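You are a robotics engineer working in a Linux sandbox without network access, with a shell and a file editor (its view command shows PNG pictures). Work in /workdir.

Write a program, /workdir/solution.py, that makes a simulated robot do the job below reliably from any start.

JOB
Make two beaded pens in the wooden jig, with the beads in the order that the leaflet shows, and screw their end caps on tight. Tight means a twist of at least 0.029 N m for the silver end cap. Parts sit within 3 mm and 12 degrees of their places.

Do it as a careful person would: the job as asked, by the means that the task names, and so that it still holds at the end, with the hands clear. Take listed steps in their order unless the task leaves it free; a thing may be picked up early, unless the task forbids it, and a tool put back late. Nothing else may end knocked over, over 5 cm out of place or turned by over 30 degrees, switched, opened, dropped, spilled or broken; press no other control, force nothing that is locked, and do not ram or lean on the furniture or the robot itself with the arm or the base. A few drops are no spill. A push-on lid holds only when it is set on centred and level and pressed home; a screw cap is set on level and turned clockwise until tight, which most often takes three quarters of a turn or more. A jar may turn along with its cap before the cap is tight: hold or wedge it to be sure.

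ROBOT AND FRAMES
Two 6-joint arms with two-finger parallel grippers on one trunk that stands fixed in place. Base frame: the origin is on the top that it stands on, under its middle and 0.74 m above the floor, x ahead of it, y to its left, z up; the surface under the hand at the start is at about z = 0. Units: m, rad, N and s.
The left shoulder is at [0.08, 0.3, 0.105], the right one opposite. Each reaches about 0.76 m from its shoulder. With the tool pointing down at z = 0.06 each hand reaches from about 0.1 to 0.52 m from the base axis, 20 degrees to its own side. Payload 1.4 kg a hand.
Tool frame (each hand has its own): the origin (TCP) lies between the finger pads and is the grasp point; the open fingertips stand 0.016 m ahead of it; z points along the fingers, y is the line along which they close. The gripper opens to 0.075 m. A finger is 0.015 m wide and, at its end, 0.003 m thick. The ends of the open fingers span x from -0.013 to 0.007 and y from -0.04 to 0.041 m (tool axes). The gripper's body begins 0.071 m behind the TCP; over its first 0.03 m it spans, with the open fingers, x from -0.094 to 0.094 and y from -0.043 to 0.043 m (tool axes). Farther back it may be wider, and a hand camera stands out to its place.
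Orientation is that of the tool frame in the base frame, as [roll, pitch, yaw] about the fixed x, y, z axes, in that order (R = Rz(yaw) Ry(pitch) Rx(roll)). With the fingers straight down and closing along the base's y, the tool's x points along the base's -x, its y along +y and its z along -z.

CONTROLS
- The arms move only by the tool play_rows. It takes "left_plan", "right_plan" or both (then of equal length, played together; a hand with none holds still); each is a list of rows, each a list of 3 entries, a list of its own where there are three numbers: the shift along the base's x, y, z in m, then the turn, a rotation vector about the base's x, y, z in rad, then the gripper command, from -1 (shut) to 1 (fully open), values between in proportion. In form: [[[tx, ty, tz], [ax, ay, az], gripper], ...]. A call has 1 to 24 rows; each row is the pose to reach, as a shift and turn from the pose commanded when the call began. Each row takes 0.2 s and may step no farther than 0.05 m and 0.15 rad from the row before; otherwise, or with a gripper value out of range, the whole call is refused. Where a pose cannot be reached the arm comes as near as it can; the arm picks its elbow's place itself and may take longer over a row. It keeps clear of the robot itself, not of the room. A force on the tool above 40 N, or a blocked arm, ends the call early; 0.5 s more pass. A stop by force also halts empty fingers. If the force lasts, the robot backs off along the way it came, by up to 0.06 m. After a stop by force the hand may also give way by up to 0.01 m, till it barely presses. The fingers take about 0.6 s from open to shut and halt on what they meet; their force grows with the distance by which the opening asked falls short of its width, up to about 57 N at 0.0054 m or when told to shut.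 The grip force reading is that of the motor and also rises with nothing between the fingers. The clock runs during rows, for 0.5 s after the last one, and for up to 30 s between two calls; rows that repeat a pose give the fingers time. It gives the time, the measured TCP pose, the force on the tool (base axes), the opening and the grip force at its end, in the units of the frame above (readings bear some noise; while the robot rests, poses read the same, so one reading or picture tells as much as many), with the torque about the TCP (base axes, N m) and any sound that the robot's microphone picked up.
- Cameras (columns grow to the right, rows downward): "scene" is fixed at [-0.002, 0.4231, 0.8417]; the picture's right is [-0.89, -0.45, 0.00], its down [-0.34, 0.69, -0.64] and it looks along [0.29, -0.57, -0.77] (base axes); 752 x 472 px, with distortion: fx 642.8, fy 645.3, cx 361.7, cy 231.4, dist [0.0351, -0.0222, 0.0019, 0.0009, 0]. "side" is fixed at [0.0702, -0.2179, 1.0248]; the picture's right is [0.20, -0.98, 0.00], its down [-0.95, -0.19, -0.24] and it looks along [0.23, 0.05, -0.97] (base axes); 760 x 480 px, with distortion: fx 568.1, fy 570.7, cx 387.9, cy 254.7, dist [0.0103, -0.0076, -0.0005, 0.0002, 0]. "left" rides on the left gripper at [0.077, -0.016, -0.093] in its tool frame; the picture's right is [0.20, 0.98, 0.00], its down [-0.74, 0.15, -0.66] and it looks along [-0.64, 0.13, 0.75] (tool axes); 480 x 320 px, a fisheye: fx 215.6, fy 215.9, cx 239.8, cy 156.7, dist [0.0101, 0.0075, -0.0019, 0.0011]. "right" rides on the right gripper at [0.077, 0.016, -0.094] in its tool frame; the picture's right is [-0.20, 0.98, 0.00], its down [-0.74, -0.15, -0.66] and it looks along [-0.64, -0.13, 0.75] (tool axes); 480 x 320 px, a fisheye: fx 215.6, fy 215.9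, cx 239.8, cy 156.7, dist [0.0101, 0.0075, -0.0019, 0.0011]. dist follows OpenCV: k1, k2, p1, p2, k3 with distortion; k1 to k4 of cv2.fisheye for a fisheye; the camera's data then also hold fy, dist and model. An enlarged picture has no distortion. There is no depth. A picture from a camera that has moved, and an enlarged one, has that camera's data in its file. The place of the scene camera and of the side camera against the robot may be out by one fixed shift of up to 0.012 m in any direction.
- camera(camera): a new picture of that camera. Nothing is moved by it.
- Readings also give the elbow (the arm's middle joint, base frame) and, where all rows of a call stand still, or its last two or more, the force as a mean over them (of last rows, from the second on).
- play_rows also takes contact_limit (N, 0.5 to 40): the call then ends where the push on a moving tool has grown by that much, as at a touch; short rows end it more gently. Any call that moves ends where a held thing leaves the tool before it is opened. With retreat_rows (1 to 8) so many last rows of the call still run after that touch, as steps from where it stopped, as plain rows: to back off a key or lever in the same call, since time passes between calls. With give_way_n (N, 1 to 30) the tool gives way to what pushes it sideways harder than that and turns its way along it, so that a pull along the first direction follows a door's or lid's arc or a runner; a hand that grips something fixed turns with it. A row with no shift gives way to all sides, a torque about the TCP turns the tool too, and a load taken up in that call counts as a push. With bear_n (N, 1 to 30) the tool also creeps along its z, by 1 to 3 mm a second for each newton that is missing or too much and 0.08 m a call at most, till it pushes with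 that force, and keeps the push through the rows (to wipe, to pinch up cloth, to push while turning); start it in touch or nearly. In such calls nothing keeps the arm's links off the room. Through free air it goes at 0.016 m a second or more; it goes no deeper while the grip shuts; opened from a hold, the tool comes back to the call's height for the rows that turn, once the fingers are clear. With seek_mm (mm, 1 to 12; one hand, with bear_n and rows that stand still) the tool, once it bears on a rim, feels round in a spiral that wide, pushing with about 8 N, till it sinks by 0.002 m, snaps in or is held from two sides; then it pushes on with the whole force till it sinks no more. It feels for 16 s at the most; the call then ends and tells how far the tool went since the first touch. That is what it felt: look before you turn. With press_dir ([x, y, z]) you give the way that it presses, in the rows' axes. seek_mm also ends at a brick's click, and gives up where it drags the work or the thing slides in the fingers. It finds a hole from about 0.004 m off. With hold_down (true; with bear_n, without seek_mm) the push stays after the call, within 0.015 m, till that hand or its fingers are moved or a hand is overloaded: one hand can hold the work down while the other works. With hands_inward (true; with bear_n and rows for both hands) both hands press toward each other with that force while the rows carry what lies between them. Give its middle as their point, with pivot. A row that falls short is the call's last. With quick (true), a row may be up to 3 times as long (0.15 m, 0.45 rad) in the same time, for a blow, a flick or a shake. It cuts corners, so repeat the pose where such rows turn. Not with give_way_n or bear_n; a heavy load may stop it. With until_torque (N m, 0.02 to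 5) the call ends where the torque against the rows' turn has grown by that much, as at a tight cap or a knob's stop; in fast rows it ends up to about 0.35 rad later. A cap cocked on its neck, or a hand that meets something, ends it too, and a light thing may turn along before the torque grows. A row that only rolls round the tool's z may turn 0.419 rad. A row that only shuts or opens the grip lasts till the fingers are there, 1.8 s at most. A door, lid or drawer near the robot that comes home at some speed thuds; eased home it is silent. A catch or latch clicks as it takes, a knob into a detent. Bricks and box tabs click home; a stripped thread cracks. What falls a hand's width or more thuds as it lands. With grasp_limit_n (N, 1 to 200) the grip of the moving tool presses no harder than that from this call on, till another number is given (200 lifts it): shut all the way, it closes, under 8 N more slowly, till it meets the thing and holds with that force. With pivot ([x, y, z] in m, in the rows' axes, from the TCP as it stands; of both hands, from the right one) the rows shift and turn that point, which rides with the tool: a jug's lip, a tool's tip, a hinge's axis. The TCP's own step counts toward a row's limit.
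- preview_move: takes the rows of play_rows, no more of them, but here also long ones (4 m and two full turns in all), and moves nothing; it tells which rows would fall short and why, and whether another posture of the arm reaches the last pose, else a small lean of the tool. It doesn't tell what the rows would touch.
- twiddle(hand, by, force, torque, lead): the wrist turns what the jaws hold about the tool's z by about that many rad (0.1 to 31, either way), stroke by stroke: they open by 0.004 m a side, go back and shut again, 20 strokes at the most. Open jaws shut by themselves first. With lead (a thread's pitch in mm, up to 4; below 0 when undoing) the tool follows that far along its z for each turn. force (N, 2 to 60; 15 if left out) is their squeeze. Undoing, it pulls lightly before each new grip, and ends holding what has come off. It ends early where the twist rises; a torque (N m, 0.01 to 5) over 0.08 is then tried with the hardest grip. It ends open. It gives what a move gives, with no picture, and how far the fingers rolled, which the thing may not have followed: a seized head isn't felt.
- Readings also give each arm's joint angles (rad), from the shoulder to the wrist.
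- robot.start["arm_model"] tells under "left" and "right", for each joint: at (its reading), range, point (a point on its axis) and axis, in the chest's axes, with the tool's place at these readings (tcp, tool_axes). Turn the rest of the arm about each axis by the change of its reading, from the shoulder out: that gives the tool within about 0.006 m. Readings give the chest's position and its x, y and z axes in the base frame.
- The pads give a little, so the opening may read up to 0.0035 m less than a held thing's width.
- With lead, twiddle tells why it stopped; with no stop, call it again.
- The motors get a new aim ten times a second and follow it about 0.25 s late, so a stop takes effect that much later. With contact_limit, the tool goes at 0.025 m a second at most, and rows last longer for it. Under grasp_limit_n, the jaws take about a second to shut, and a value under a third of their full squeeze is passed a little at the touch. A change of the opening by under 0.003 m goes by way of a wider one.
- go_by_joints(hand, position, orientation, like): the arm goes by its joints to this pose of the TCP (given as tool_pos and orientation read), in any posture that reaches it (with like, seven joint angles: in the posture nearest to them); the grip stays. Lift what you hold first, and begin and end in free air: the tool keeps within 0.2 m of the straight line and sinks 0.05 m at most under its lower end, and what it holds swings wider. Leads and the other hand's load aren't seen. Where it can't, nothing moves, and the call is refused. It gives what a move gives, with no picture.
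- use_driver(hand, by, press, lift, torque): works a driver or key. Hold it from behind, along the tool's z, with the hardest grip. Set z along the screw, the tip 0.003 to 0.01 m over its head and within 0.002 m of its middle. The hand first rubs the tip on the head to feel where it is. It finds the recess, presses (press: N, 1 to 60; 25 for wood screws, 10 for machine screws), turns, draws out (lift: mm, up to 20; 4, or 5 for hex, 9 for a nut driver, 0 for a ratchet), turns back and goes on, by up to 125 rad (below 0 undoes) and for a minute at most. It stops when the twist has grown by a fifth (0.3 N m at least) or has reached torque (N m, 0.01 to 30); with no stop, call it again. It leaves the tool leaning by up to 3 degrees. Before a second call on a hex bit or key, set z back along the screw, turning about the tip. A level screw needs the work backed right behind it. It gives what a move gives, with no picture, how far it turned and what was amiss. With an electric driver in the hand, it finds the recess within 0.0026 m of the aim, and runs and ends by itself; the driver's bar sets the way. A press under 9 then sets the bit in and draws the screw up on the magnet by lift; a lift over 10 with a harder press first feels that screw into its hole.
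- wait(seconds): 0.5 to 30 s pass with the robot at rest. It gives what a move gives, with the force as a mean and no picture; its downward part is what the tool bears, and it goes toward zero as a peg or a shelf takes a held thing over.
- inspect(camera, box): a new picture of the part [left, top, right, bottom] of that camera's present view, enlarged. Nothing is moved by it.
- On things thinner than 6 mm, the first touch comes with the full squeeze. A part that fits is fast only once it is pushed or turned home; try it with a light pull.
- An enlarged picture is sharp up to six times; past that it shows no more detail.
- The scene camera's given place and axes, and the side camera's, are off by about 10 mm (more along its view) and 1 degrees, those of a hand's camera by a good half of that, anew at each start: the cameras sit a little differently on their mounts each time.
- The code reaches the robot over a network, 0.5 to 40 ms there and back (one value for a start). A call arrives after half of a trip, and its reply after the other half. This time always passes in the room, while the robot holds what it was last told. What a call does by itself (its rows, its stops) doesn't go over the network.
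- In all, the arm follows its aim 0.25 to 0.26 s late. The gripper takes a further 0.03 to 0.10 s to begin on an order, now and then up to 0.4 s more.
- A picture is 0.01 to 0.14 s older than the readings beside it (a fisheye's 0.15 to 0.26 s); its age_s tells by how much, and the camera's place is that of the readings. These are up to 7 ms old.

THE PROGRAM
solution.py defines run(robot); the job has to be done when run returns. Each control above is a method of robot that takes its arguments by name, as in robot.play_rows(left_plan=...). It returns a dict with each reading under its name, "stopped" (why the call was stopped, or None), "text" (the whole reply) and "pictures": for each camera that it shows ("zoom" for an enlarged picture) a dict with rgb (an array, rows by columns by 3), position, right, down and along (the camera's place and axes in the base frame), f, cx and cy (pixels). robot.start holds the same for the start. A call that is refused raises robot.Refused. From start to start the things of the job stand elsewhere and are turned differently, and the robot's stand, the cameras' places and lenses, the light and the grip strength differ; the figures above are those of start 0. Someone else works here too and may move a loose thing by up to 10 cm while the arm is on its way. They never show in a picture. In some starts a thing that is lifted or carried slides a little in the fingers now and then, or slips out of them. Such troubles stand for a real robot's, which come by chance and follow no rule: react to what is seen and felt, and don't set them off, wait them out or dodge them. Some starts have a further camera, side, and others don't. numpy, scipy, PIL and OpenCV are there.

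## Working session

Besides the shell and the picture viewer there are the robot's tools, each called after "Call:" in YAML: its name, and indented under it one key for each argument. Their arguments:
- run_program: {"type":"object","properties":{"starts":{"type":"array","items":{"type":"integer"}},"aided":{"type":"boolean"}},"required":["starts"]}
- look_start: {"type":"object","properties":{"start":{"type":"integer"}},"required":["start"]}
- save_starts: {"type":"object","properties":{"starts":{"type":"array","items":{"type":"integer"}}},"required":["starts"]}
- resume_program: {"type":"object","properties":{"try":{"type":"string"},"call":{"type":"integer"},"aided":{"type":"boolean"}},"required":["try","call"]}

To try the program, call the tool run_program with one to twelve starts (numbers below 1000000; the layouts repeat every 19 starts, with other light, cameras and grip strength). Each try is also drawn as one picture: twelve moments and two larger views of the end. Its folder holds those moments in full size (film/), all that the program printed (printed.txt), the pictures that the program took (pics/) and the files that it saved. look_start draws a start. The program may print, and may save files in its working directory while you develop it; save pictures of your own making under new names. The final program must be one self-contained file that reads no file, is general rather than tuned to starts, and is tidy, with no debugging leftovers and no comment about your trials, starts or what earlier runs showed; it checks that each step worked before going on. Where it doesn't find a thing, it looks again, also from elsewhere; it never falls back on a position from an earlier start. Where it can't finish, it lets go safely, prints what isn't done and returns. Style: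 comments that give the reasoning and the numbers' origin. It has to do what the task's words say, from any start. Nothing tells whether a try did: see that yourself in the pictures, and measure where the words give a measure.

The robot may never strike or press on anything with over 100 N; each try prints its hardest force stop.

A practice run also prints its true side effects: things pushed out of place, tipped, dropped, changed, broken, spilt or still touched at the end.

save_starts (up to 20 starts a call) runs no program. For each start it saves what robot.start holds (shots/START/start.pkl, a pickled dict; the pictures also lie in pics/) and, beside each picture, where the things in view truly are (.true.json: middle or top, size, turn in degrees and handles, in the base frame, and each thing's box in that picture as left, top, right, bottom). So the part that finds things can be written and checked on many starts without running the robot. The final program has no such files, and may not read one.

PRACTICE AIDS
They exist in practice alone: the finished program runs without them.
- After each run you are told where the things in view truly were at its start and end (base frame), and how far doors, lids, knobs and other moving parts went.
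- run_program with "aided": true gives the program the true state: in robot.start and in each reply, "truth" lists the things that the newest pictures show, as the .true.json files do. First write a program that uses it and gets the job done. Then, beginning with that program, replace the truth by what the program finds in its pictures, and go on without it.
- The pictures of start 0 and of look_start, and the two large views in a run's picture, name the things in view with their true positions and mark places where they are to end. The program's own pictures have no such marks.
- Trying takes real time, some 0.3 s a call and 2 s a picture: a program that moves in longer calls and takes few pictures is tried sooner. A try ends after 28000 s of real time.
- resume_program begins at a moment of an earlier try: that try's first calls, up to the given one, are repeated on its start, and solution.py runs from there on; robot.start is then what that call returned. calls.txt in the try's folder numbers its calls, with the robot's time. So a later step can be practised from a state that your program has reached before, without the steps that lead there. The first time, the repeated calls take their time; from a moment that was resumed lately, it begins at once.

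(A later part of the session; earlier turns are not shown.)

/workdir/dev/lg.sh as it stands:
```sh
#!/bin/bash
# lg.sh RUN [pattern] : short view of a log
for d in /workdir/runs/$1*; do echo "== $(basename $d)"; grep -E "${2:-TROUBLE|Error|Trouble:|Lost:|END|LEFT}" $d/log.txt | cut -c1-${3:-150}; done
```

```bash
cd /workdir; dev/lg.sh 047 'RUB|TROUBLE|Error|Lost' 150 | cut -d' ' -f3- | sort -s -k2,2
```

```text
RUB 0 0 l [-0.6 -0.7 -7.2] end [-0.7 -0.0 -8.0] OK
RUB 0 0 l [-0.3 -0.5 -7.0] end [-0.6 -0.3 -9.1] OK
RUB 0 0 r [-0.7 0.2 -4.5] end [-0.6 0.2 -5.6] OK
RUB 0 1 l [0.9 -0.4 -4.9] end [-0.1 -0.1 -11.2] OK
RUB 0 0 r [-0.7 0.3 -3.7] end [-0.6 0.3 -5.1] OK
RUB 0 0 l [0.2 -0.6 -4.6] end [-0.1 -0.2 -5.6] OK
RUB 0 0 l [2.1 1.0 0.5] end [2.2 0.7 -0.4] -
RUB 0 0 l [1.5 0.1 1.0] end [2.5 -1.0 -0.2] -
RUB 0 0 l [1.1 0.4 0.7] end [0.4 -0.2 -3.8] OK
RUB 0 1 l [1.8 -0.9 1.3] end [2.0 -0.5 -0.5] -
RUB 0 0 l [-0.1 -0.2 -4.4] end [-0.3 0.1 -5.5] OK
RUB 0 1 l [4.0 0.1 0.6] end [4.2 -0.3 -0.2] -
RUB 0 0 l [3.9 -0.3 0.8] end [4.4 0.3 -0.4] -
RUB 0 0 l [4.4 0.5 0.5] end [4.5 0.1 0.6] -
RUB 0 0 l [5.4 -0.6 3.2] end [4.9 -0.4 3.9] -
RUB 0 0 l [6.2 0.6 3.1] end [5.8 -0.0 5.2] -
RUB 0 0 l [5.0 0.3 4.8] end [4.0 -0.3 6.5] -
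RUB 0 0 l [3.0 0.2 5.6] end [2.7 0.2 6.5] -
RUB 1 1 l [-0.1 0.9 2.1] [-0.3 1.8 1.9] [0.3 1.6 1.6] end [0.8 0.4 0.8] -
RUB 1 1 r [0.4 0.4 1.3] [0.6 1.3 1.2] [0.5 0.2 0.9] end [0.4 -0.7 0.0] -
RUB 1 1 l [0.3 -0.5 1.3] [0.3 1.6 1.2] [0.9 1.6 1.6] end [0.2 -0.3 -0.1] -
RUB 1 1 l [0.7 0.3 0.9] [0.9 1.6 1.2] [0.5 0.8 -1.6] end [-0.3 0.1 -6.0] OK
RUB 2 1 r [-1.0 -1.3 -2.9] [-0.5 -1.8 -3.2] [-0.5 -1.7 -3.0] end [-0.9 -0.3 -5.8] OK
RUB 2 1 l [1.9 1.2 1.3] [6.0 3.6 -0.5] [5.2 1.9 3.2] end [-1.4 -0.2 -5.7] OK
RUB 2 1 l [-0.3 -1.1 0.1] [0.2 -1.1 -2.4] [0.4 -0.5 -2.1] end [0.2 -0.0 -3.8] OK
RUB 2 1 l [0.2 -0.7 0.6] [-0.5 -1.0 -2.4] [-0.1 -0.1 -2.3] end [-0.3 0.1 -4.2] OK
RUB 3 1 l [8.4 5.9 14.0] [9.6 5.6 13.5] [9.9 6.3 13.6] end [8.9 8.8 12.2] -
RUB 3 1 l [0.6 0.2 1.6] [1.2 -0.1 1.6] [1.1 -0.1 1.5] end [0.9 -0.6 0.1] -
RUB 3 1 l [-0.8 -0.2 0.6] [1.1 -0.8 0.9] [0.2 0.3 -2.7] end [0.5 -0.4 -5.4] OK
RUB 4 1 r [0.1 0.3 0.5] [-2.2 -0.2 1.6] [-1.8 0.4 1.0] end [0.3 0.1 -0.2] -
RUB 4 1 l [1.1 -0.2 -0.8] [-1.5 0.1 1.5] [-0.7 -0.0 0.5] end [-0.3 -0.1 -8.2] OK
RUB 4 1 l [0.0 -1.7 0.3] [-0.9 0.4 0.6] [-1.3 0.2 0.7] end [-0.2 0.3 -5.6] OK
  raise Lost("the blank is not where it was seen")
object has no attribute 'axes' and no __dict__ for setting new attributes
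blank is not where it was seen
TROUBLE the blank does not go into the jig
TROUBLE the blank and its hole are not seen well enough
```

```bash
cd /workdir && wc -l src/*.py && cat dev/mk.sh && cat dev/tail.txt
```

```text
   162 src/a_geom.py
   332 src/b_arm.py
   199 src/c_shape.py
   162 src/d_calib.py
   153 src/e_scene.py
   116 src/f_space.py
   179 src/g_things.py
   132 src/h_survey.py
   563 src/i_job.py
  1998 total
#!/bin/bash
# dev build: mk.sh [checkpoint] [extra file]
cd /workdir; (cat src/*.py dev/tail.txt; echo "CK='$1'"; [ -n "$2" ] && cat $2) > solution.py; python3 -m py_compile solution.py


# ================= dev harness
import sys, os, pickle, io, traceback, time
sys.path.insert(0, '/workdir/dev')
from rec import Rec, read
ROB = [None]; NFIT = [0]; LOGF = [None]
def log(*a):
    def f(x):
        if isinstance(x, np.ndarray): return '[' + ' '.join('%.1f' % (v * 1000) for v in x.ravel()) + ']'
        if isinstance(x, (float, np.floating)): return '%.3g' % x
        return str(x)
    r = ROB[0]; line = '%d/%ds f%d ' % (r.n + r.base, r.t, NFIT[0]) + ' '.join(map(f, a)) if r else ' '.join(map(f, a))
    if LOGF[0]: LOGF[0].write(line + '\n'); LOGF[0].flush()
    else: print(line)
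class Pk(pickle.Pickler):
    def persistent_id(s, o):
        if isinstance(o, Rec): return 'ROB'
        if o is UP: return 'UP'
        if isinstance(o, (type, Kind)):
            for k, v in globals().items():
                if v is o and (isinstance(o, Kind) or o.__module__ == Job.__module__): return k
class Up(pickle.Unpickler):
    def persistent_load(s, k): return ROB[0] if k == 'ROB' else globals()[k]
View.__getstate__ = lambda s: {k: v for k, v in s.__dict__.items() if k not in ('edges', 'logs')}
def checkpoint(job):
    if ROB[0].robot:
        with open('ck%04d.pkl' % (ROB[0].n + ROB[0].base), 'wb') as f: Pk(f).dump(job)
_fit = Edges.fit
FITS = []
def fit(s, outline, anchor, reach, *a, **k):
    f = _fit(s, outline, anchor, reach, *a, **k); v = s.view
    if getattr(v, 'num', None) is None: v.num = NFIT[0]; NFIT[0] += 1; v.over = v.rgb.copy()
    if len(outline) and (reach < 12 or not getattr(v, 'twice', 0)) and not globals().get('QUIET'):
        z = ((outline[:, :2] - anchor) @ [1, 1j]) * f.scale * np.exp(1j * f.turn); p = np.round(np.c_[z.real, z.imag] + f.pixel).astype(int)
        p = p[v.holds(p)]; v.over[p[:, 1], p[:, 0]] = (0, 255, 0) if f.share > 0.4 else (255, 0, 0)
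        cv2.imwrite(FITDIR + '/%03d.jpg' % v.num, v.over[::-1, ::-1, ::-1], [1, 92])
    return f
View.__getstate__ = lambda s: {k: v for k, v in s.__dict__.items() if k not in ('edges', 'logs', 'over', 'num')}
Edges.fit = fit
_next = Job.next_step
def next_step(s):
    if s.scene.holes: checkpoint(s)
    st = _next(s)
    if st: log('STEP', st[0].__name__, *[getattr(x, 'name', x) for x in st[1] if not isinstance(x, (Pen, Grip))])
    return st
Job.next_step = next_step
def run(robot, ck=None):
    global FITDIR
    ck = ck or CK; FITDIR = 'fit' if not isinstance(robot, Rec) else '/workdir/tmp/fit'; os.makedirs(FITDIR, exist_ok=True)
    ROB[0] = robot if isinstance(robot, Rec) else Rec(robot); ROB[0].t = 0
    if ROB[0].robot: LOGF[0] = open('log.txt', 'w')
    ROB[0].base = int(ck[-8:-4]) - ROB[0].n if ck else 0
    try:
        job = Up(open('/workdir/runs/' + ck, 'rb')).load() if ck else Job(ROB[0])
        ROB[0].job = job
        (DEV if 'DEV' in globals() else Job.do)(job)
    except SystemExit: pass
    except BaseException:
        log(traceback.format_exc()[-1500:])
    log('END')
```

```bash
cd /workdir && cat src/i_job.py
```

```text
# ---------------------------------------------------------------- the job

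AROUND = np.radians(np.arange(-180, 180, 10))
TILTS = np.array([-0.6, -0.45, -0.3, -0.1, 0.1, 0.25, 0.35, 0.45, 0.55, 0.66])      # beyond these the hand meets the table
DETOUR = 7          # the cost of setting a part down to take it anew
PINCH = 15          # N
PATIENCE = 30       # steps without progress before the job is given up
Pick = namedtuple("Pick", "cost arm posture attitude direct")


class Job:
    def __init__(self, robot):
        self.rig = Rig(robot)
        self.scene = Scene(self.rig)
        self.space = self.scene.space

    # ---- choosing postures

    def rate(self, arm, stages, attitudes, width=None, spare=()):
        """For each attitude the postures at some stages (places of the TCP), and the cost of them all."""
        postures, cost = [], np.zeros(len(attitudes))
        for places in stages:
            live = np.flatnonzero(np.isfinite(cost))
            q = np.zeros((len(attitudes), 6))
            if len(live):
                q[live], reached = arm.postures(places[live], attitudes[live])
                cost[live[~reached]], live = np.inf, live[reached]
            if len(live):
                gap, crowding = self.space.room(arm, q[live], width, spare, beside=TUCKED)
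                cost[live] += crowding + 30 * (gap < -1.5 * MM) + np.maximum(1 - arm.leeway(q[live]) / 0.2, 0) ** 2
            postures.append(q)
        return np.stack(postures, 1), cost + arm.dread(postures[0])

    def stations(self, grip, target, yaws):
        """Postures that hold the load upright above the target, with their costs, the best first."""
        attitudes = turn(np.outer(yaws, UP)) @ grip.axes.T
        places = target - attitudes @ grip.point
        q, cost = self.rate(grip.arm, [places + 25 * MM * UP, places + 8 * MM * UP], attitudes, grip.width + 0.01)
        cost += contortion(q)
        return [(cost[i], q[i]) for i in np.argsort(cost) if cost[i] < 30]

    def outlooks(self, arm, target, tilts, distances, spare):
        """Postures from which a camera looks at the target: their costs, lines of sight, and points on those."""
        options = np.array(list(itertools.product(AROUND, tilts, distances)))
        attitudes = np.array([attitude(yaw, tilt) for yaw, tilt, _ in options])
        eyes = target - attitudes @ arm.lens_axes[:, 2] * options[:, 2:]
        posts, cost = self.rate(arm, [eyes - attitudes @ arm.lens], attitudes, OPEN)
        posts = np.r_[posts[cost < 30, 0], [arm.q]]
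        cost = np.r_[cost[cost < 30] + 0.4, arm.dread(arm.q)]
        eyes, axes = arm.camera(posts)
        sight = unit(target - eyes)
        lines = target - sight[:, None] * np.arange(0.03, 0.19, 0.008)[:, None]
        cost += 8 * norm(target - eyes) + 30 * ((sight * axes[:, :, 2]).sum(1) < 0.97)
        cost += 3 * np.maximum(1 - self.space.gaps(lines, spare).min(1) / 0.012, 0)
        return posts, cost, sight, lines

    def look_round(self, target, tilts, spare, count):
        """Enlarged pictures of the target from several sides, by whichever hand gets there best."""
        outlooks = {arm: self.outlooks(arm, target, tilts, (0.18, 0.24), spare) for arm in self.rig.arms}
        for _ in range(count):
            arm = min(outlooks, key=lambda arm: outlooks[arm][1].min())
            posts, cost, sight, _ = outlooks[arm]
            if cost.min() > 30:
                return
            post, side = posts[cost.argmin()], bearing(sight[cost.argmin()])
            for _, cost, sight, _ in outlooks.values():
                cost += 3 * np.cos(bearing(sight) - side) ** 4
            arm.set_jaws(OPEN)
            self.space.travel(arm, post)
            yield arm.zoom(target, 0.028)

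    def take_posts(self, grip, target, yaws):
        """Bring the load above the target, and the other hand to where its camera sees both from another side."""
        holder, watcher = grip.arm, self.rig.other(grip.arm)
        posts, cost, sight, lines = self.outlooks(watcher, target, (0.2, 0.45, 0.7), (0.19, 0.23, 0.28),
                                                  self.scene.pens_at(target))
        cost += 3 * np.maximum(-sight[:, 2] - 0.5, 0)
        best = (30, None, None)
        for own, station in self.stations(grip, target, yaws)[:8]:
            q = station[-1]
            gap, crowding = self.space.room(watcher, posts, OPEN, beside=q)
            p, R = holder.pose(q)
            centres, radii = balls(holder, q)
            hidden = gaps_between(lines, centres[0] + target - p - R @ grip.point, radii).min(1)
            # From ahead and aside the fingers hide least, and the two views still cross well.
            apart = np.abs(wrap(bearing(sight) - bearing(target - holder.camera(q)[0])))
            total = own + cost + crowding + 30 * (gap < 8 * MM) + ((apart - 2.05) / 0.5) ** 2 \
                + 3 * np.maximum(1 - hidden / 0.004, 0)
            best = min(best, (total.min(), station, posts[total.argmin()]), key=lambda option: option[0])
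        if best[1] is None:
            raise Trouble("no posture serves both hands at the jig")
        self.space.travel(holder, *best[1])
        if np.any(best[2] != watcher.q):
            watcher.set_jaws(OPEN)
            self.space.travel(watcher, best[2], others_yield=False)
        return [holder, watcher]

    def let_go(self, grip, width):
        grip.arm.open(width)
        grip.arm.grip = None

    # ---- blanks

    def fetch_blank(self):
        scene, options = self.scene, []
        for arm, pen in itertools.product(self.rig.arms, scene.blanks):
            # The pads have to meet two flats. The tool leans far enough for the rod to pass the gripper's body.
            poses = list(itertools.product(np.arange(6) * np.pi / 3, (-0.17, 0, 0.17), (0.82, 0.95)))
            attitudes = np.array([attitude(bearing(pen.axes[:, 0]) + flat + off, tilt) for flat, off, tilt in poses])
            places = pen.along(0.066) - attitudes[:, :, 2] * 4 * MM
            q, cost = self.rate(arm, [places - attitudes[:, :, 2] * 0.055, places, places + 0.055 * UP], attitudes, 0.036, [pen])
            cost += [abs(off) * 3 + tilt for _, off, tilt in poses]
            options.append((cost.min(), arm, pen, q[cost.argmin()], attitudes[cost.argmin()]))
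        cost, arm, pen, q, R = min(options, key=lambda option: option[0], default=[np.inf] * 5)
        if cost > 30:
            raise Lost("no blank is within reach")
        arm.set_jaws(0.036)
        self.space.travel(arm, *q)
        foot = RACK_SIZE[2] - SEAT
        middle = (foot + BARREL_TOP) / 2
        view = arm.zoom(pen.along(middle), 0.045)
        found, share = range_by_size(
            view, lambda at: barrel_outline(view, at - UP * middle, pen.axes, foot, BARREL_TOP, (True, True)),
            pen.along(middle), 0.015, 0.1, swing=0.06, dark=True)
        log("blank", share, found - pen.along(middle))
        if share < 0.5:
            raise Lost("the blank is not where it was seen")
        pen.point = found - UP * middle
        place = pen.along(0.066) - R[:, 2] * 4 * MM
        arm.line(place, R)
        arm.nudge(np.zeros(3), place, 1.0 * MM, 2 * MM, tries=3)
        arm.shut(40)
        log("width", arm.width)
        if not 8.5 * MM < arm.width < 13 * MM:
            arm.open(0.036)
            arm.shift(-0.055 * R[:, 2])
            raise Lost("the fingers missed the blank")
        arm.grip = Grip(arm, None, pen.point, frame_about(UP, R[:, 2]))
        scene.blanks.remove(pen)
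        scene.update()
        arm.shift(0.06 * UP, pace=8 * MM)

    def seat_blank(self, grip):
        scene, arm = self.scene, grip.arm
        index = scene.pens.index(None)
        hole, corners = scene.holes[index], scene.yaw + np.arange(6) * np.pi / 3
        arms = self.take_posts(grip, hole, corners)
        corner = corners[np.abs(wrap(corners - bearing(grip.place()[1][:, 0]))).argmin()]

        def blank_outline(view, shoulder):
            point, axes = grip.place()
            sunk = max(hole[2] + 2 * MM - point[2] - SHOULDER, 0)
            outline = barrel_outline(view, shoulder - axes[:, 2] * SHOULDER, axes, SHOULDER + sunk, 0.052, (not sunk, False))
            return outside(outline, grip.covers(view))

        blank = Track(blank_outline, grow=0.04, swing=0.2, dark=True)
        mouth = Track(lambda view, centre: hole_outline(view, centre, scene.yaw), rise=0.3, dark=True)

        def measure(reach):
            """See how the blank sits in the fingers, in which it turns at a push of 2 N, and where the hole is."""
            nonlocal hole
            views = [a.zoom(hole + 0.022 * UP, 0.036) for a in arms]
            point, axes = grip.place()
            shoulder = blank.find(views, point + axes[:, 2] * SHOULDER, reach)
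            axis = blank.axis(views, shoulder, axes[:, 2])
            above = point[2] > hole[2] - 5 * MM
            seen = mouth.find(views, hole, min(reach, 8 * MM)) if above else hole
            log("pen", blank.share, mouth.share, shoulder - seen, axis, axis - axes[:, 2])
            if blank.share < 0.45 or mouth.share < 0.35:
                arms[1].barred.append(arms[1].q)
                raise Trouble("the blank and its hole are not seen well enough")
            if not above:
                shoulder = shoulder + axis * (axis @ (point - shoulder) + SHOULDER)
            hole, grip.axes = seen, arm.pose()[1].T @ frame_about(axis, axes[:, 0])
            grip.seen_at(shoulder - axis * SHOULDER)

        def stand(height, **options):
            arm.line(hole + height * UP, turn(UP * corner) @ grip.axes.T, grip.point, **options)

        for side in (1, -1, 1, -1):
            stand(14 * MM, pace=6 * MM)
            measure(14 * MM)
            stand(3 * MM, pace=6 * MM)
            arm.nudge(grip.point, hole + 3 * MM * UP, 1.2 * MM, 2 * MM, tries=2)
            measure(4 * MM)
            if self.work_in(grip, hole, corner, side):
                break
        else:
            stand(14 * MM, pace=6 * MM)
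            raise Trouble("the blank does not go into the jig")
        measure(6 * MM)
        stand(-SHOULDER - 8 * MM, pace=3 * MM)
        stand(SEAT - JIG_SIZE[2], pace=3 * MM)
        seat = hole - (JIG_SIZE[2] - SEAT) * UP
        log("pushed", grip.place()[0] - seat, arm.force / 1000)
        scene.pens[index] = pen = Pen(seat, corner)
        self.let_go(grip, 0.036)
        scene.update()
        arm.shift(-0.06 * arm.pose()[1][:, 2])
        top = Track(lambda view, at: barrel_outline(view, at - UP * BARREL_TOP, pen.axes, 0.045, BARREL_TOP, (False, True)),
                    grow=0.04, swing=0.06, dark=True)
        found = top.find([a.zoom(pen.along(0.065), 0.036) for a in arms], pen.along(BARREL_TOP), 0.012)
        log("seated", top.share, found - pen.along(BARREL_TOP))
        pen.axes = frame_about(found - seat, pen.axes[:, 0])

    def work_in(self, grip, hole, corner, side):
        pass

    # ---- beads and caps

    def plan_pick(self, part, pen):
        """The best hand and attitude for a part, and whether it can go to the pen as it is held then."""
        yaws = AROUND if abs(part.axis[2]) > 0.99 else bearing(part.axis) + np.add.outer([0, np.pi], [-0.15, 0, 0.15]).ravel()
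        plan = self.best_pick(part, pen, TILTS, yaws, [0.0])
        if plan.cost > 30:
            # A hand reaches some centimetres farther if its camera nearly touches the table and it leans sideways.
            stretched = self.best_pick(part, None, (0.6, 0.66, 0.72), yaws, np.arange(-4, 5) * 0.17)
            plan = min(plan, stretched, key=lambda option: option.cost)
        return plan

    def best_pick(self, part, pen, tilts, yaws, banks):
        kind, options = part.kind, []
        poses = np.array([(yaw, tilt, bank) for tilt in tilts for yaw in yaws for bank in banks])
        attitudes = np.array([attitude(*pose) for pose in poses])
        offsets = np.einsum("nij,nj->ni", attitudes, pad_point(attitudes, part.rest(), kind.radius))
        places = part.centre - offsets
        for arm in self.rig.arms:
            q, cost = self.rate(arm, [places + 0.055 * UP, places + 3 * MM * UP], attitudes, opening(kind), [part])
            cost += contortion(q) + 6 * np.abs(attitudes[:, 2, 1])
            cost += 4 * np.maximum(arm.chain.low[2] + 0.3 - q[:, 0, 2], 0)
            cost += sum(6 * (norm(turn_of(attitudes @ R.T)) < 0.3) for R in part.failed)
            onward = np.full(len(poses), DETOUR, float)
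            if part.axis is not UP:
                lean = np.abs(upright_tilt(kind, part.axis @ attitudes))
                cost += 8 * np.maximum(lean - TILTS[-1], 0) + 20 * (part.axis @ attitudes)[:, 1] ** 2
            elif pen:
                # A tilt serves at the pen if three headings do; under 0.15 the gripper's body would hide the rod.
                above = self.rate(arm, [pen.along(PEN_LENGTH + 0.02) - offsets], attitudes, 2 * kind.radius)[1]
                above = np.repeat(np.sort(above.reshape(len(tilts), -1))[:, 2], len(yaws)) + 2 * np.abs(poses[:, 1] - 0.5)
                onward = np.where(poses[:, 1] > 0.15, np.minimum(above, DETOUR), DETOUR)
            best = (cost + onward).argmin()
            options.append(Pick(cost[best] + onward[best], arm, q[best], attitudes[best], onward[best] < DETOUR))
        return min(options, key=lambda option: option.cost)

    def examine(self, part):
        """Tell how a part lies, from steep views of three sides."""
        kind, sightings = part.kind, []
        for view in self.look_round(part.centre, (-0.35, -0.1, 0.15), [part], 3):
            seen, share = spot_part(view, kind, part.centre, UP, 14 * MM)
            if share > 0.2 and has_colour(view, kind, seen):
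                sightings.append((view, seen))
            elif not sightings:
                break
        part.axis, part.examined = likely_axis(sightings, kind), True
        found = [(view, *spot_part(view, kind, seen, part.axis, 3 * MM)) for view, seen in sightings]
        log("examined", part.axis, *[share for _, _, share in found])
        if max([share for _, _, share in found], default=0) < 0.5:
            self.scene.rejected.append(part)
            raise Lost(f"the {kind.name} is not where it was seen")
        height = self.scene.floor(part.centre) + part.rest()
        part.centre = np.median([view.on_plane(view.project(seen), height) for view, seen, _ in found], 0)

    def look_at(self, arm, part, R):
        """Where a part is for the hand just above it; None if it is not seen to lie as was thought."""
        kind, pad = part.kind, pad_point(R, part.rest(), part.kind.radius)
        options = []
        for height in (0.028, 0.07):        # from low down, something may stand in the way
            arm.line(part.centre + height * UP, R, pad)
            view = arm.zoom(part.centre, 0.028)
            seen, _ = spot_part(view, kind, part.centre, part.axis, 15 * MM)
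            seen, share = range_by_size(view, lambda at: part_outline(view, kind, at, part.axis), seen, 3 * MM, 0.08)
            bore = bore_shows(view, kind, seen, part.axis)
            log("seen", share, bore, has_colour(view, kind, seen), seen - part.centre)
            # Of a cap on its side, no more than half matches the outline of one that stands.
            likely = share > 0.4 if part.examined else share > 0.56 and (kind is CAP or bore > 0)
            if likely and has_colour(view, kind, seen):
                # The size tells the distance better than the table does, whose height the arm knows only roughly.
                toward = view.on_plane(view.project(seen), part.centre[2]) - seen
                options.append((share, seen + unit(toward) * min(norm(toward) / 4, 1.5 * MM)))
                if share > 0.56:
                    break
        return max(options, key=lambda option: option[0], default=(0, None))[1]

    def fetch_part(self, pen, kind):
        part = next((part for part in self.scene.parts if part.kind is kind), None)
        if part is None:
            self.scene.rejected.clear()
            raise Lost(f"no {kind.name} is to be seen")
        cost, arm, q, R, direct = self.plan_pick(part, pen)
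        log("pick", part.centre, part.axis, arm.side, cost, bearing(R[:, 1]) - np.pi / 2, np.arcsin(-R[2, 0]), direct)
        if cost > 60:
            self.scene.rejected.append(part)
            raise Lost(f"the {kind.name} is out of reach")
        arm.set_jaws(opening(kind))
        self.space.travel(arm, *q)
        centre = self.look_at(arm, part, R)
        if centre is None:
            part.failed += [R] * part.examined
            return self.examine(part)
        pad = pad_point(R, part.rest(), kind.radius)
        arm.line(centre + 0.012 * UP, R, pad)
        arm.nudge(pad, centre + 0.012 * UP, 1.2 * MM, 3 * MM, tries=3)
        # Aiming a little low lets the fingertips rest on the table, which sets their height better than the joints can.
        arm.line(centre - 2.5 * MM * UP, R, pad, pace=6 * MM)
        p, reached = arm.pose()
        log("down", p + reached @ pad - centre)
        arm.shut(PINCH)
        log("width", arm.width)
        if not holds(arm, kind, 3.5 * MM):
            part.failed.append(R)
            part.examined = False
            arm.open(opening(kind))
            arm.shift(0.04 * UP)
            raise Trouble(f"the fingers missed the {kind.name}")
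        p, R = arm.pose()
        centre = p + R @ (R.T @ (centre - p) * [1, 0, 1])
        axis = unit(R @ (R.T @ part.axis * [1, 0, 1])) if part.axis is not UP else UP
        axis = -axis if kind is not CAP and axis @ R[:, 2] > 0 else axis
        arm.grip = Grip(arm, kind, centre - axis * kind.height / 2, frame_about(axis), direct and holds(arm, kind, 1.8 * MM))
        self.scene.parts.remove(part)
        self.scene.update()
        arm.shift(0.05 * UP)

    def put_down(self, grip):
        """Set a part down in a free place where a hand gets at it well, and as nearly upright as the table allows."""
        arm, kind = grip.arm, grip.kind
        axis = grip.axes[:, 2]
        bank = np.arctan(axis[1] / (axis[2] - 1e-9))
        upright, middle = upright_tilt(kind, turn(EX * bank) @ axis), grip.point + axis * kind.height / 2
        tips = np.concatenate([on_finger(FINGER_TIP, side, grip.width) for side in (-1, 1)])
        bases = np.array([other.chain.base for other in self.rig.arms for _ in range(24)])
        ways = np.array([heading(yaw) * reach for reach in (0.26, 0.3, 0.35) for yaw in np.linspace(-1.3, 0.3, 8)])
        spots = bases + np.r_[ways, ways * [1, -1, 1]]
        free = self.space.gaps(spots + 0.06 * UP) > 0.059
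        options = []
        for tilt in {np.clip(upright, low, TILTS[-1]) for low in (-0.6, -0.3)}:
            attitudes = np.array([attitude(yaw, tilt, bank) for yaw in AROUND[::2]])
            which, how = np.array(list(itertools.product(np.flatnonzero(free), range(len(attitudes))))).T
            R = attitudes[how]
            lowest = max(Part(kind, middle, axis=R[0] @ axis).rest(), ((middle - tips) @ R[0, 2]).max())
            places = spots[which] + lowest * UP - R @ middle
            q, cost = self.rate(arm, [places + 0.05 * UP, places + 3 * MM * UP], R, opening(kind))
            cost += contortion(q) + 8 * abs(upright - tilt) + norm(spots[which] - arm.pose()[0])
            if abs(upright - tilt) > 0.4:
                # If it falls back on its side, the end that belongs on top is to face an arm.
                cost += 2 * (unit(level(R @ axis)) * unit(spots - bases)[which]).sum(1)
            best = cost.argmin()
            options.append((cost[best], q[best], R[best], spots[which[best]], lowest, abs(upright - tilt)))
        cost, q, R, spot, lowest, lean = min(options, key=lambda option: option[0])
        log("put", spot, cost, upright, lean)
        if cost > 45:
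            raise Trouble(f"there is no place to put the {kind.name} down")
        self.space.travel(arm, *q)
        arm.line(spot + (lowest - 1 * MM) * UP, R, middle, pace=8 * MM)
        p, R = arm.pose()
        part = Part(kind, level(p + R @ middle), axis=UP if lean < 0.7 else unit(level(R @ axis)))
        part.centre[2] = part.rest()
        self.let_go(grip, opening(kind))
        arm.shift(0.05 * UP)
        self.scene.parts.insert(0, part)
        self.scene.update()

    def thread(self, grip, pen):
        arm, kind, tip = grip.arm, grip.kind, pen.along(PEN_LENGTH)
        grip.fit = False        # should this fail, the part is set down and taken anew
        arms = self.take_posts(grip, tip, AROUND)
        arm.line(tip + 10 * MM * UP, point=grip.point)

        def held_outline(view, mouth):
            axis = grip.place()[1][:, 2]
            return outside(part_outline(view, kind, mouth + axis * kind.height / 2, axis), grip.covers(view))

        def free_rod(view, top):
            mouth, axes = grip.place()
            cover = hull(view.project(mouth + held.strays[view.arm] + (kind.body + UP * kind.height / 2) @ axes.T))
            return outside(rod_outline(view, top, pen.axes[:, 2], min(PEN_LENGTH - pen.filled(), 0.03)),
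                           [cover] + grip.covers(view))

        held, rod = Track(held_outline, grow=0.03), Track(free_rod, swing=0.04)

        def look():
            return [a.zoom(tip - 2 * MM * UP, 0.028) for a in arms]

        def measure(reach):
            nonlocal tip
            views = look()
            mouth = held.find(views, grip.place()[0], reach)
            grip.seen_at(mouth)
            tip = rod.find(views, tip, reach)
            log("rod", held.share, rod.share, mouth - tip, grip.point, tip, held.strays[arm], rod.strays[arm])
            return mouth - tip if min(held.share, rod.share) > 0.3 else None

        def line_up():
            """Bring the mouth over the tip, where a dip of the shoulder leads onto it. Returns their gap."""
            for _ in range(4):
                arm.nudge(grip.point, tip - 3 * MM * arm.dip_line(grip.point)[0], 0.4 * MM, 1 * MM)
                gap = measure(2.5 * MM)
                gap = measure(10 * MM) if gap is None else gap
                if gap is None or norm(level(gap + gap[2] * arm.dip_line(grip.point)[0])) < 0.7 * MM < gap[2]:
                    break
            return gap

        gap = measure(10 * MM)
        for _ in range(4):
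            gap = None if gap is None else line_up()
            if gap is None:
                arms[1].barred.append(arms[1].q)
                raise Trouble(f"the {kind.name} and the rod are not seen well enough")
            arm.dip(grip.point, gap[2] + 6 * MM)
            gap = held.find(look(), grip.place()[0], 4 * MM) - tip
            log("dip", grip.place()[0] - tip, held.share, gap, arm.force / 1000)
            if gap[2] < -1.8 * MM and norm(level(gap)) < 4 * MM:
                break
            arm.dip(grip.point, -7 * MM)
        else:
            raise Trouble(f"the {kind.name} does not go onto the rod")
        pen.axes = frame_about(tip - pen.point, pen.axes[:, 0])
        pen.point = tip - pen.axes[:, 2] * PEN_LENGTH
        self.let_go(grip, opening(kind))
        arm.shift(0.03 * UP - 0.02 * arm.pose()[1][:, 2])
        centre = pen.along(min(pen.filled(), CAP_SEAT) + kind.height / 2)
        for view in itertools.chain([arms[1].zoom(centre, 0.028)], self.look_round(centre, (0.45, 0.7), [pen], 2)):
            seen, share = spot_part(view, kind, centre, UP, 7 * MM)
            log("on", share, seen - centre, has_colour(view, kind, seen))
            if share > 0.4 and has_colour(view, kind, seen):
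                pen.parts.append(kind)
                return self.scene.update()
        raise Lost(f"the {kind.name} did not stay on the rod")

    # ---- screwing

    def plan_strokes(self, pen, centre):
        """The hand and the longest run of headings through which it can turn the cap, clockwise."""
        options, yaws = [], np.radians(np.arange(180, -180, -5))
        for arm, tilt in itertools.product(self.rig.arms, (0.35, 0.45, 0.55, 0.65, 0.75)):
            attitudes = np.array([attitude(yaw, tilt) for yaw in yaws])
            pad = pad_point(attitudes[0], CAP.height / 2 - 1 * MM)
            q, cost = self.rate(arm, [centre + rise * UP - attitudes @ pad for rise in (0.025, 0)], attitudes, 0.03, [pen])
            runs, count = ndimage.label((cost < 1.2) & (arm.leeway(q).min(1) > 0.07))
            for run in range(1, count + 1):
                index = np.flatnonzero(runs == run)
                index = index[max(0, (len(index) - 23) // 2):][:23]
                options.append((len(index) - 5 * tilt, arm, q[index[0]], attitudes[index], pad))
        return max(options, key=lambda option: option[0], default=[0] * 5)

    def screw(self, pen):
        centre = pen.along(CAP_SEAT + CAP.height / 2)
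        worth, arm, q, attitudes, pad = self.plan_strokes(pen, centre)
        if worth < 3:
            raise Trouble("no hand can turn the cap")
        log("strokes", arm.side, len(attitudes), np.arcsin(-attitudes[0][2, 0]))
        self.space.travel(self.rig.other(arm), TUCKED)
        arm.set_jaws(0.03)
        self.space.travel(arm, *q)
        arm.line(centre + 0.012 * UP, attitudes[0], pad)

        def sweep(order):
            return arm.follow(arm.postures(centre - order @ pad, order, arm.q)[0])

        turned = 0
        for stroke in range(26):
            view = arm.zoom(centre - 6 * MM * UP, 0.02)
            cap, share = range_by_size(view, lambda at: part_outline(view, CAP, at), centre, 6 * MM, 0.04)
            below = cap - UP * (CAP.height + PINK.height) / 2
            fit = view.edges.fit(outside(part_outline(view, PINK, below, mouth=False), [hull(view.project(cap + CAP.body))]),
                                 view.project(below), pixels_for(view, below, 4 * MM), 0.03)
            ray = view.ray(fit.pixel)
            gap = below[2] - (view.eye + ray * norm(level(below - view.eye)) / norm(level(ray)))[2]
            ray = unit(cap - view.eye)
            seen = view.eye + ray * (0.8 * norm(centre - view.eye) + 0.2 * norm(cap - view.eye))
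            p, R = arm.pose()
            log("cap", turned / 2 / np.pi, share, fit.share, gap * 1000, cap - centre, p + R @ pad - seen)
            centre = seen
            if stroke == 0:
                arm.line(centre, attitudes[0], pad)
            arm.nudge(pad, centre, 1.5 * MM, 1 * MM, tries=3)
            arm.shut(16)
            first = arm.width
            sweep(attitudes[1::2] if len(attitudes) % 2 == 0 else attitudes[2::2])
            p, R = arm.pose()
            log("stroke", first, arm.width, p + R @ pad - centre)
            turned += (len(attitudes) - 1) * np.radians(5)
            arm.open(0.03)
            if turned > 5.3 * 2 * np.pi:
                break
            sweep(attitudes[::-1][1::2] if len(attitudes) % 2 == 0 else attitudes[::-1][2::2])
        arm.shift(0.025 * UP)
        pen.tight = True

    # ---- the order of the steps

    def next_step(self):
        scene = self.scene
        grip = next((arm.grip for arm in self.rig.arms if arm.grip), None)
        if not scene.holes:
            return scene.first_survey, ()
        if scene.stale:
            return scene.survey_again, ()
        if None in scene.pens:
            return (self.seat_blank, (grip,)) if grip else (self.fetch_blank, ())
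        for pen in scene.pens:
            if CAP in pen.parts and not pen.tight:
                return self.screw, (pen,)
        pen = min(scene.pens, key=lambda pen: len(pen.parts))
        if grip:
            return (self.thread, (grip, pen)) if grip.fit else (self.put_down, (grip,))
        if CAP not in pen.parts:
            return self.fetch_part, (pen, (BEADS + (CAP,))[len(pen.parts)])

    def undone(self):
        pens = [pen for pen in self.scene.pens if pen]
        return ["a blank is not in the jig"] * (2 - len(pens)) \
            + [f"a pen lacks its {kind.name}" for pen in pens for kind in (BEADS + (CAP,))[len(pen.parts):]] \
            + ["an end cap is not tight" for pen in pens if CAP in pen.parts and not pen.tight]

    def attempt(self, step, *arguments):
        try:
            step(*arguments)
        except (Trouble, self.rig.robot.Refused) as trouble:
            log("TROUBLE", trouble)
            print(f"Trouble: {trouble}")
            self.scene.stale |= isinstance(trouble, Lost)
            for arm in self.rig.arms:
                if arm.grip and arm.width < 4 * MM:
                    arm.grip, self.scene.stale = None, True

    def do(self):
        tried = Counter()
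        while (step := self.next_step()) and tried[state := tuple(self.undone())] < PATIENCE:
            tried[state] += 1
            self.attempt(step[0], *step[1])
        for arm in self.rig.arms:
            if arm.grip and arm.grip.kind:
                self.attempt(self.put_down, arm.grip)
            self.attempt(self.space.travel, arm, TUCKED)
        print("Not done: " + "; ".join(self.undone()) if self.undone() else "Both pens are made.")
        log("LEFT", *self.undone())


def contortion(postures):
    """A small cost for a wrist that is bent sideways or rolled, where the calibration holds less well."""
    return 0.15 * (postures[:, 0, 5] ** 2 + (postures[:, 0, 4] - np.pi / 2) ** 2)


def opening(kind):
    return 2 * kind.radius + 14 * MM


def holds(arm, kind, within):
    """Whether the fingers' opening is that of a part; the pads give by about 0.7 mm."""
    return abs(arm.width - 2 * kind.radius + 0.7 * MM) < within


def upright_tilt(kind, axis):
    """The tool's tilt at which a part with this axis in the tool stands. A bead may stand on either end."""
    tilt = np.arctan2(-axis[..., 0], -axis[..., 2])
    return tilt if kind is CAP else wrap(2 * tilt) / 2


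def run(robot):
    Job(robot).do()
```

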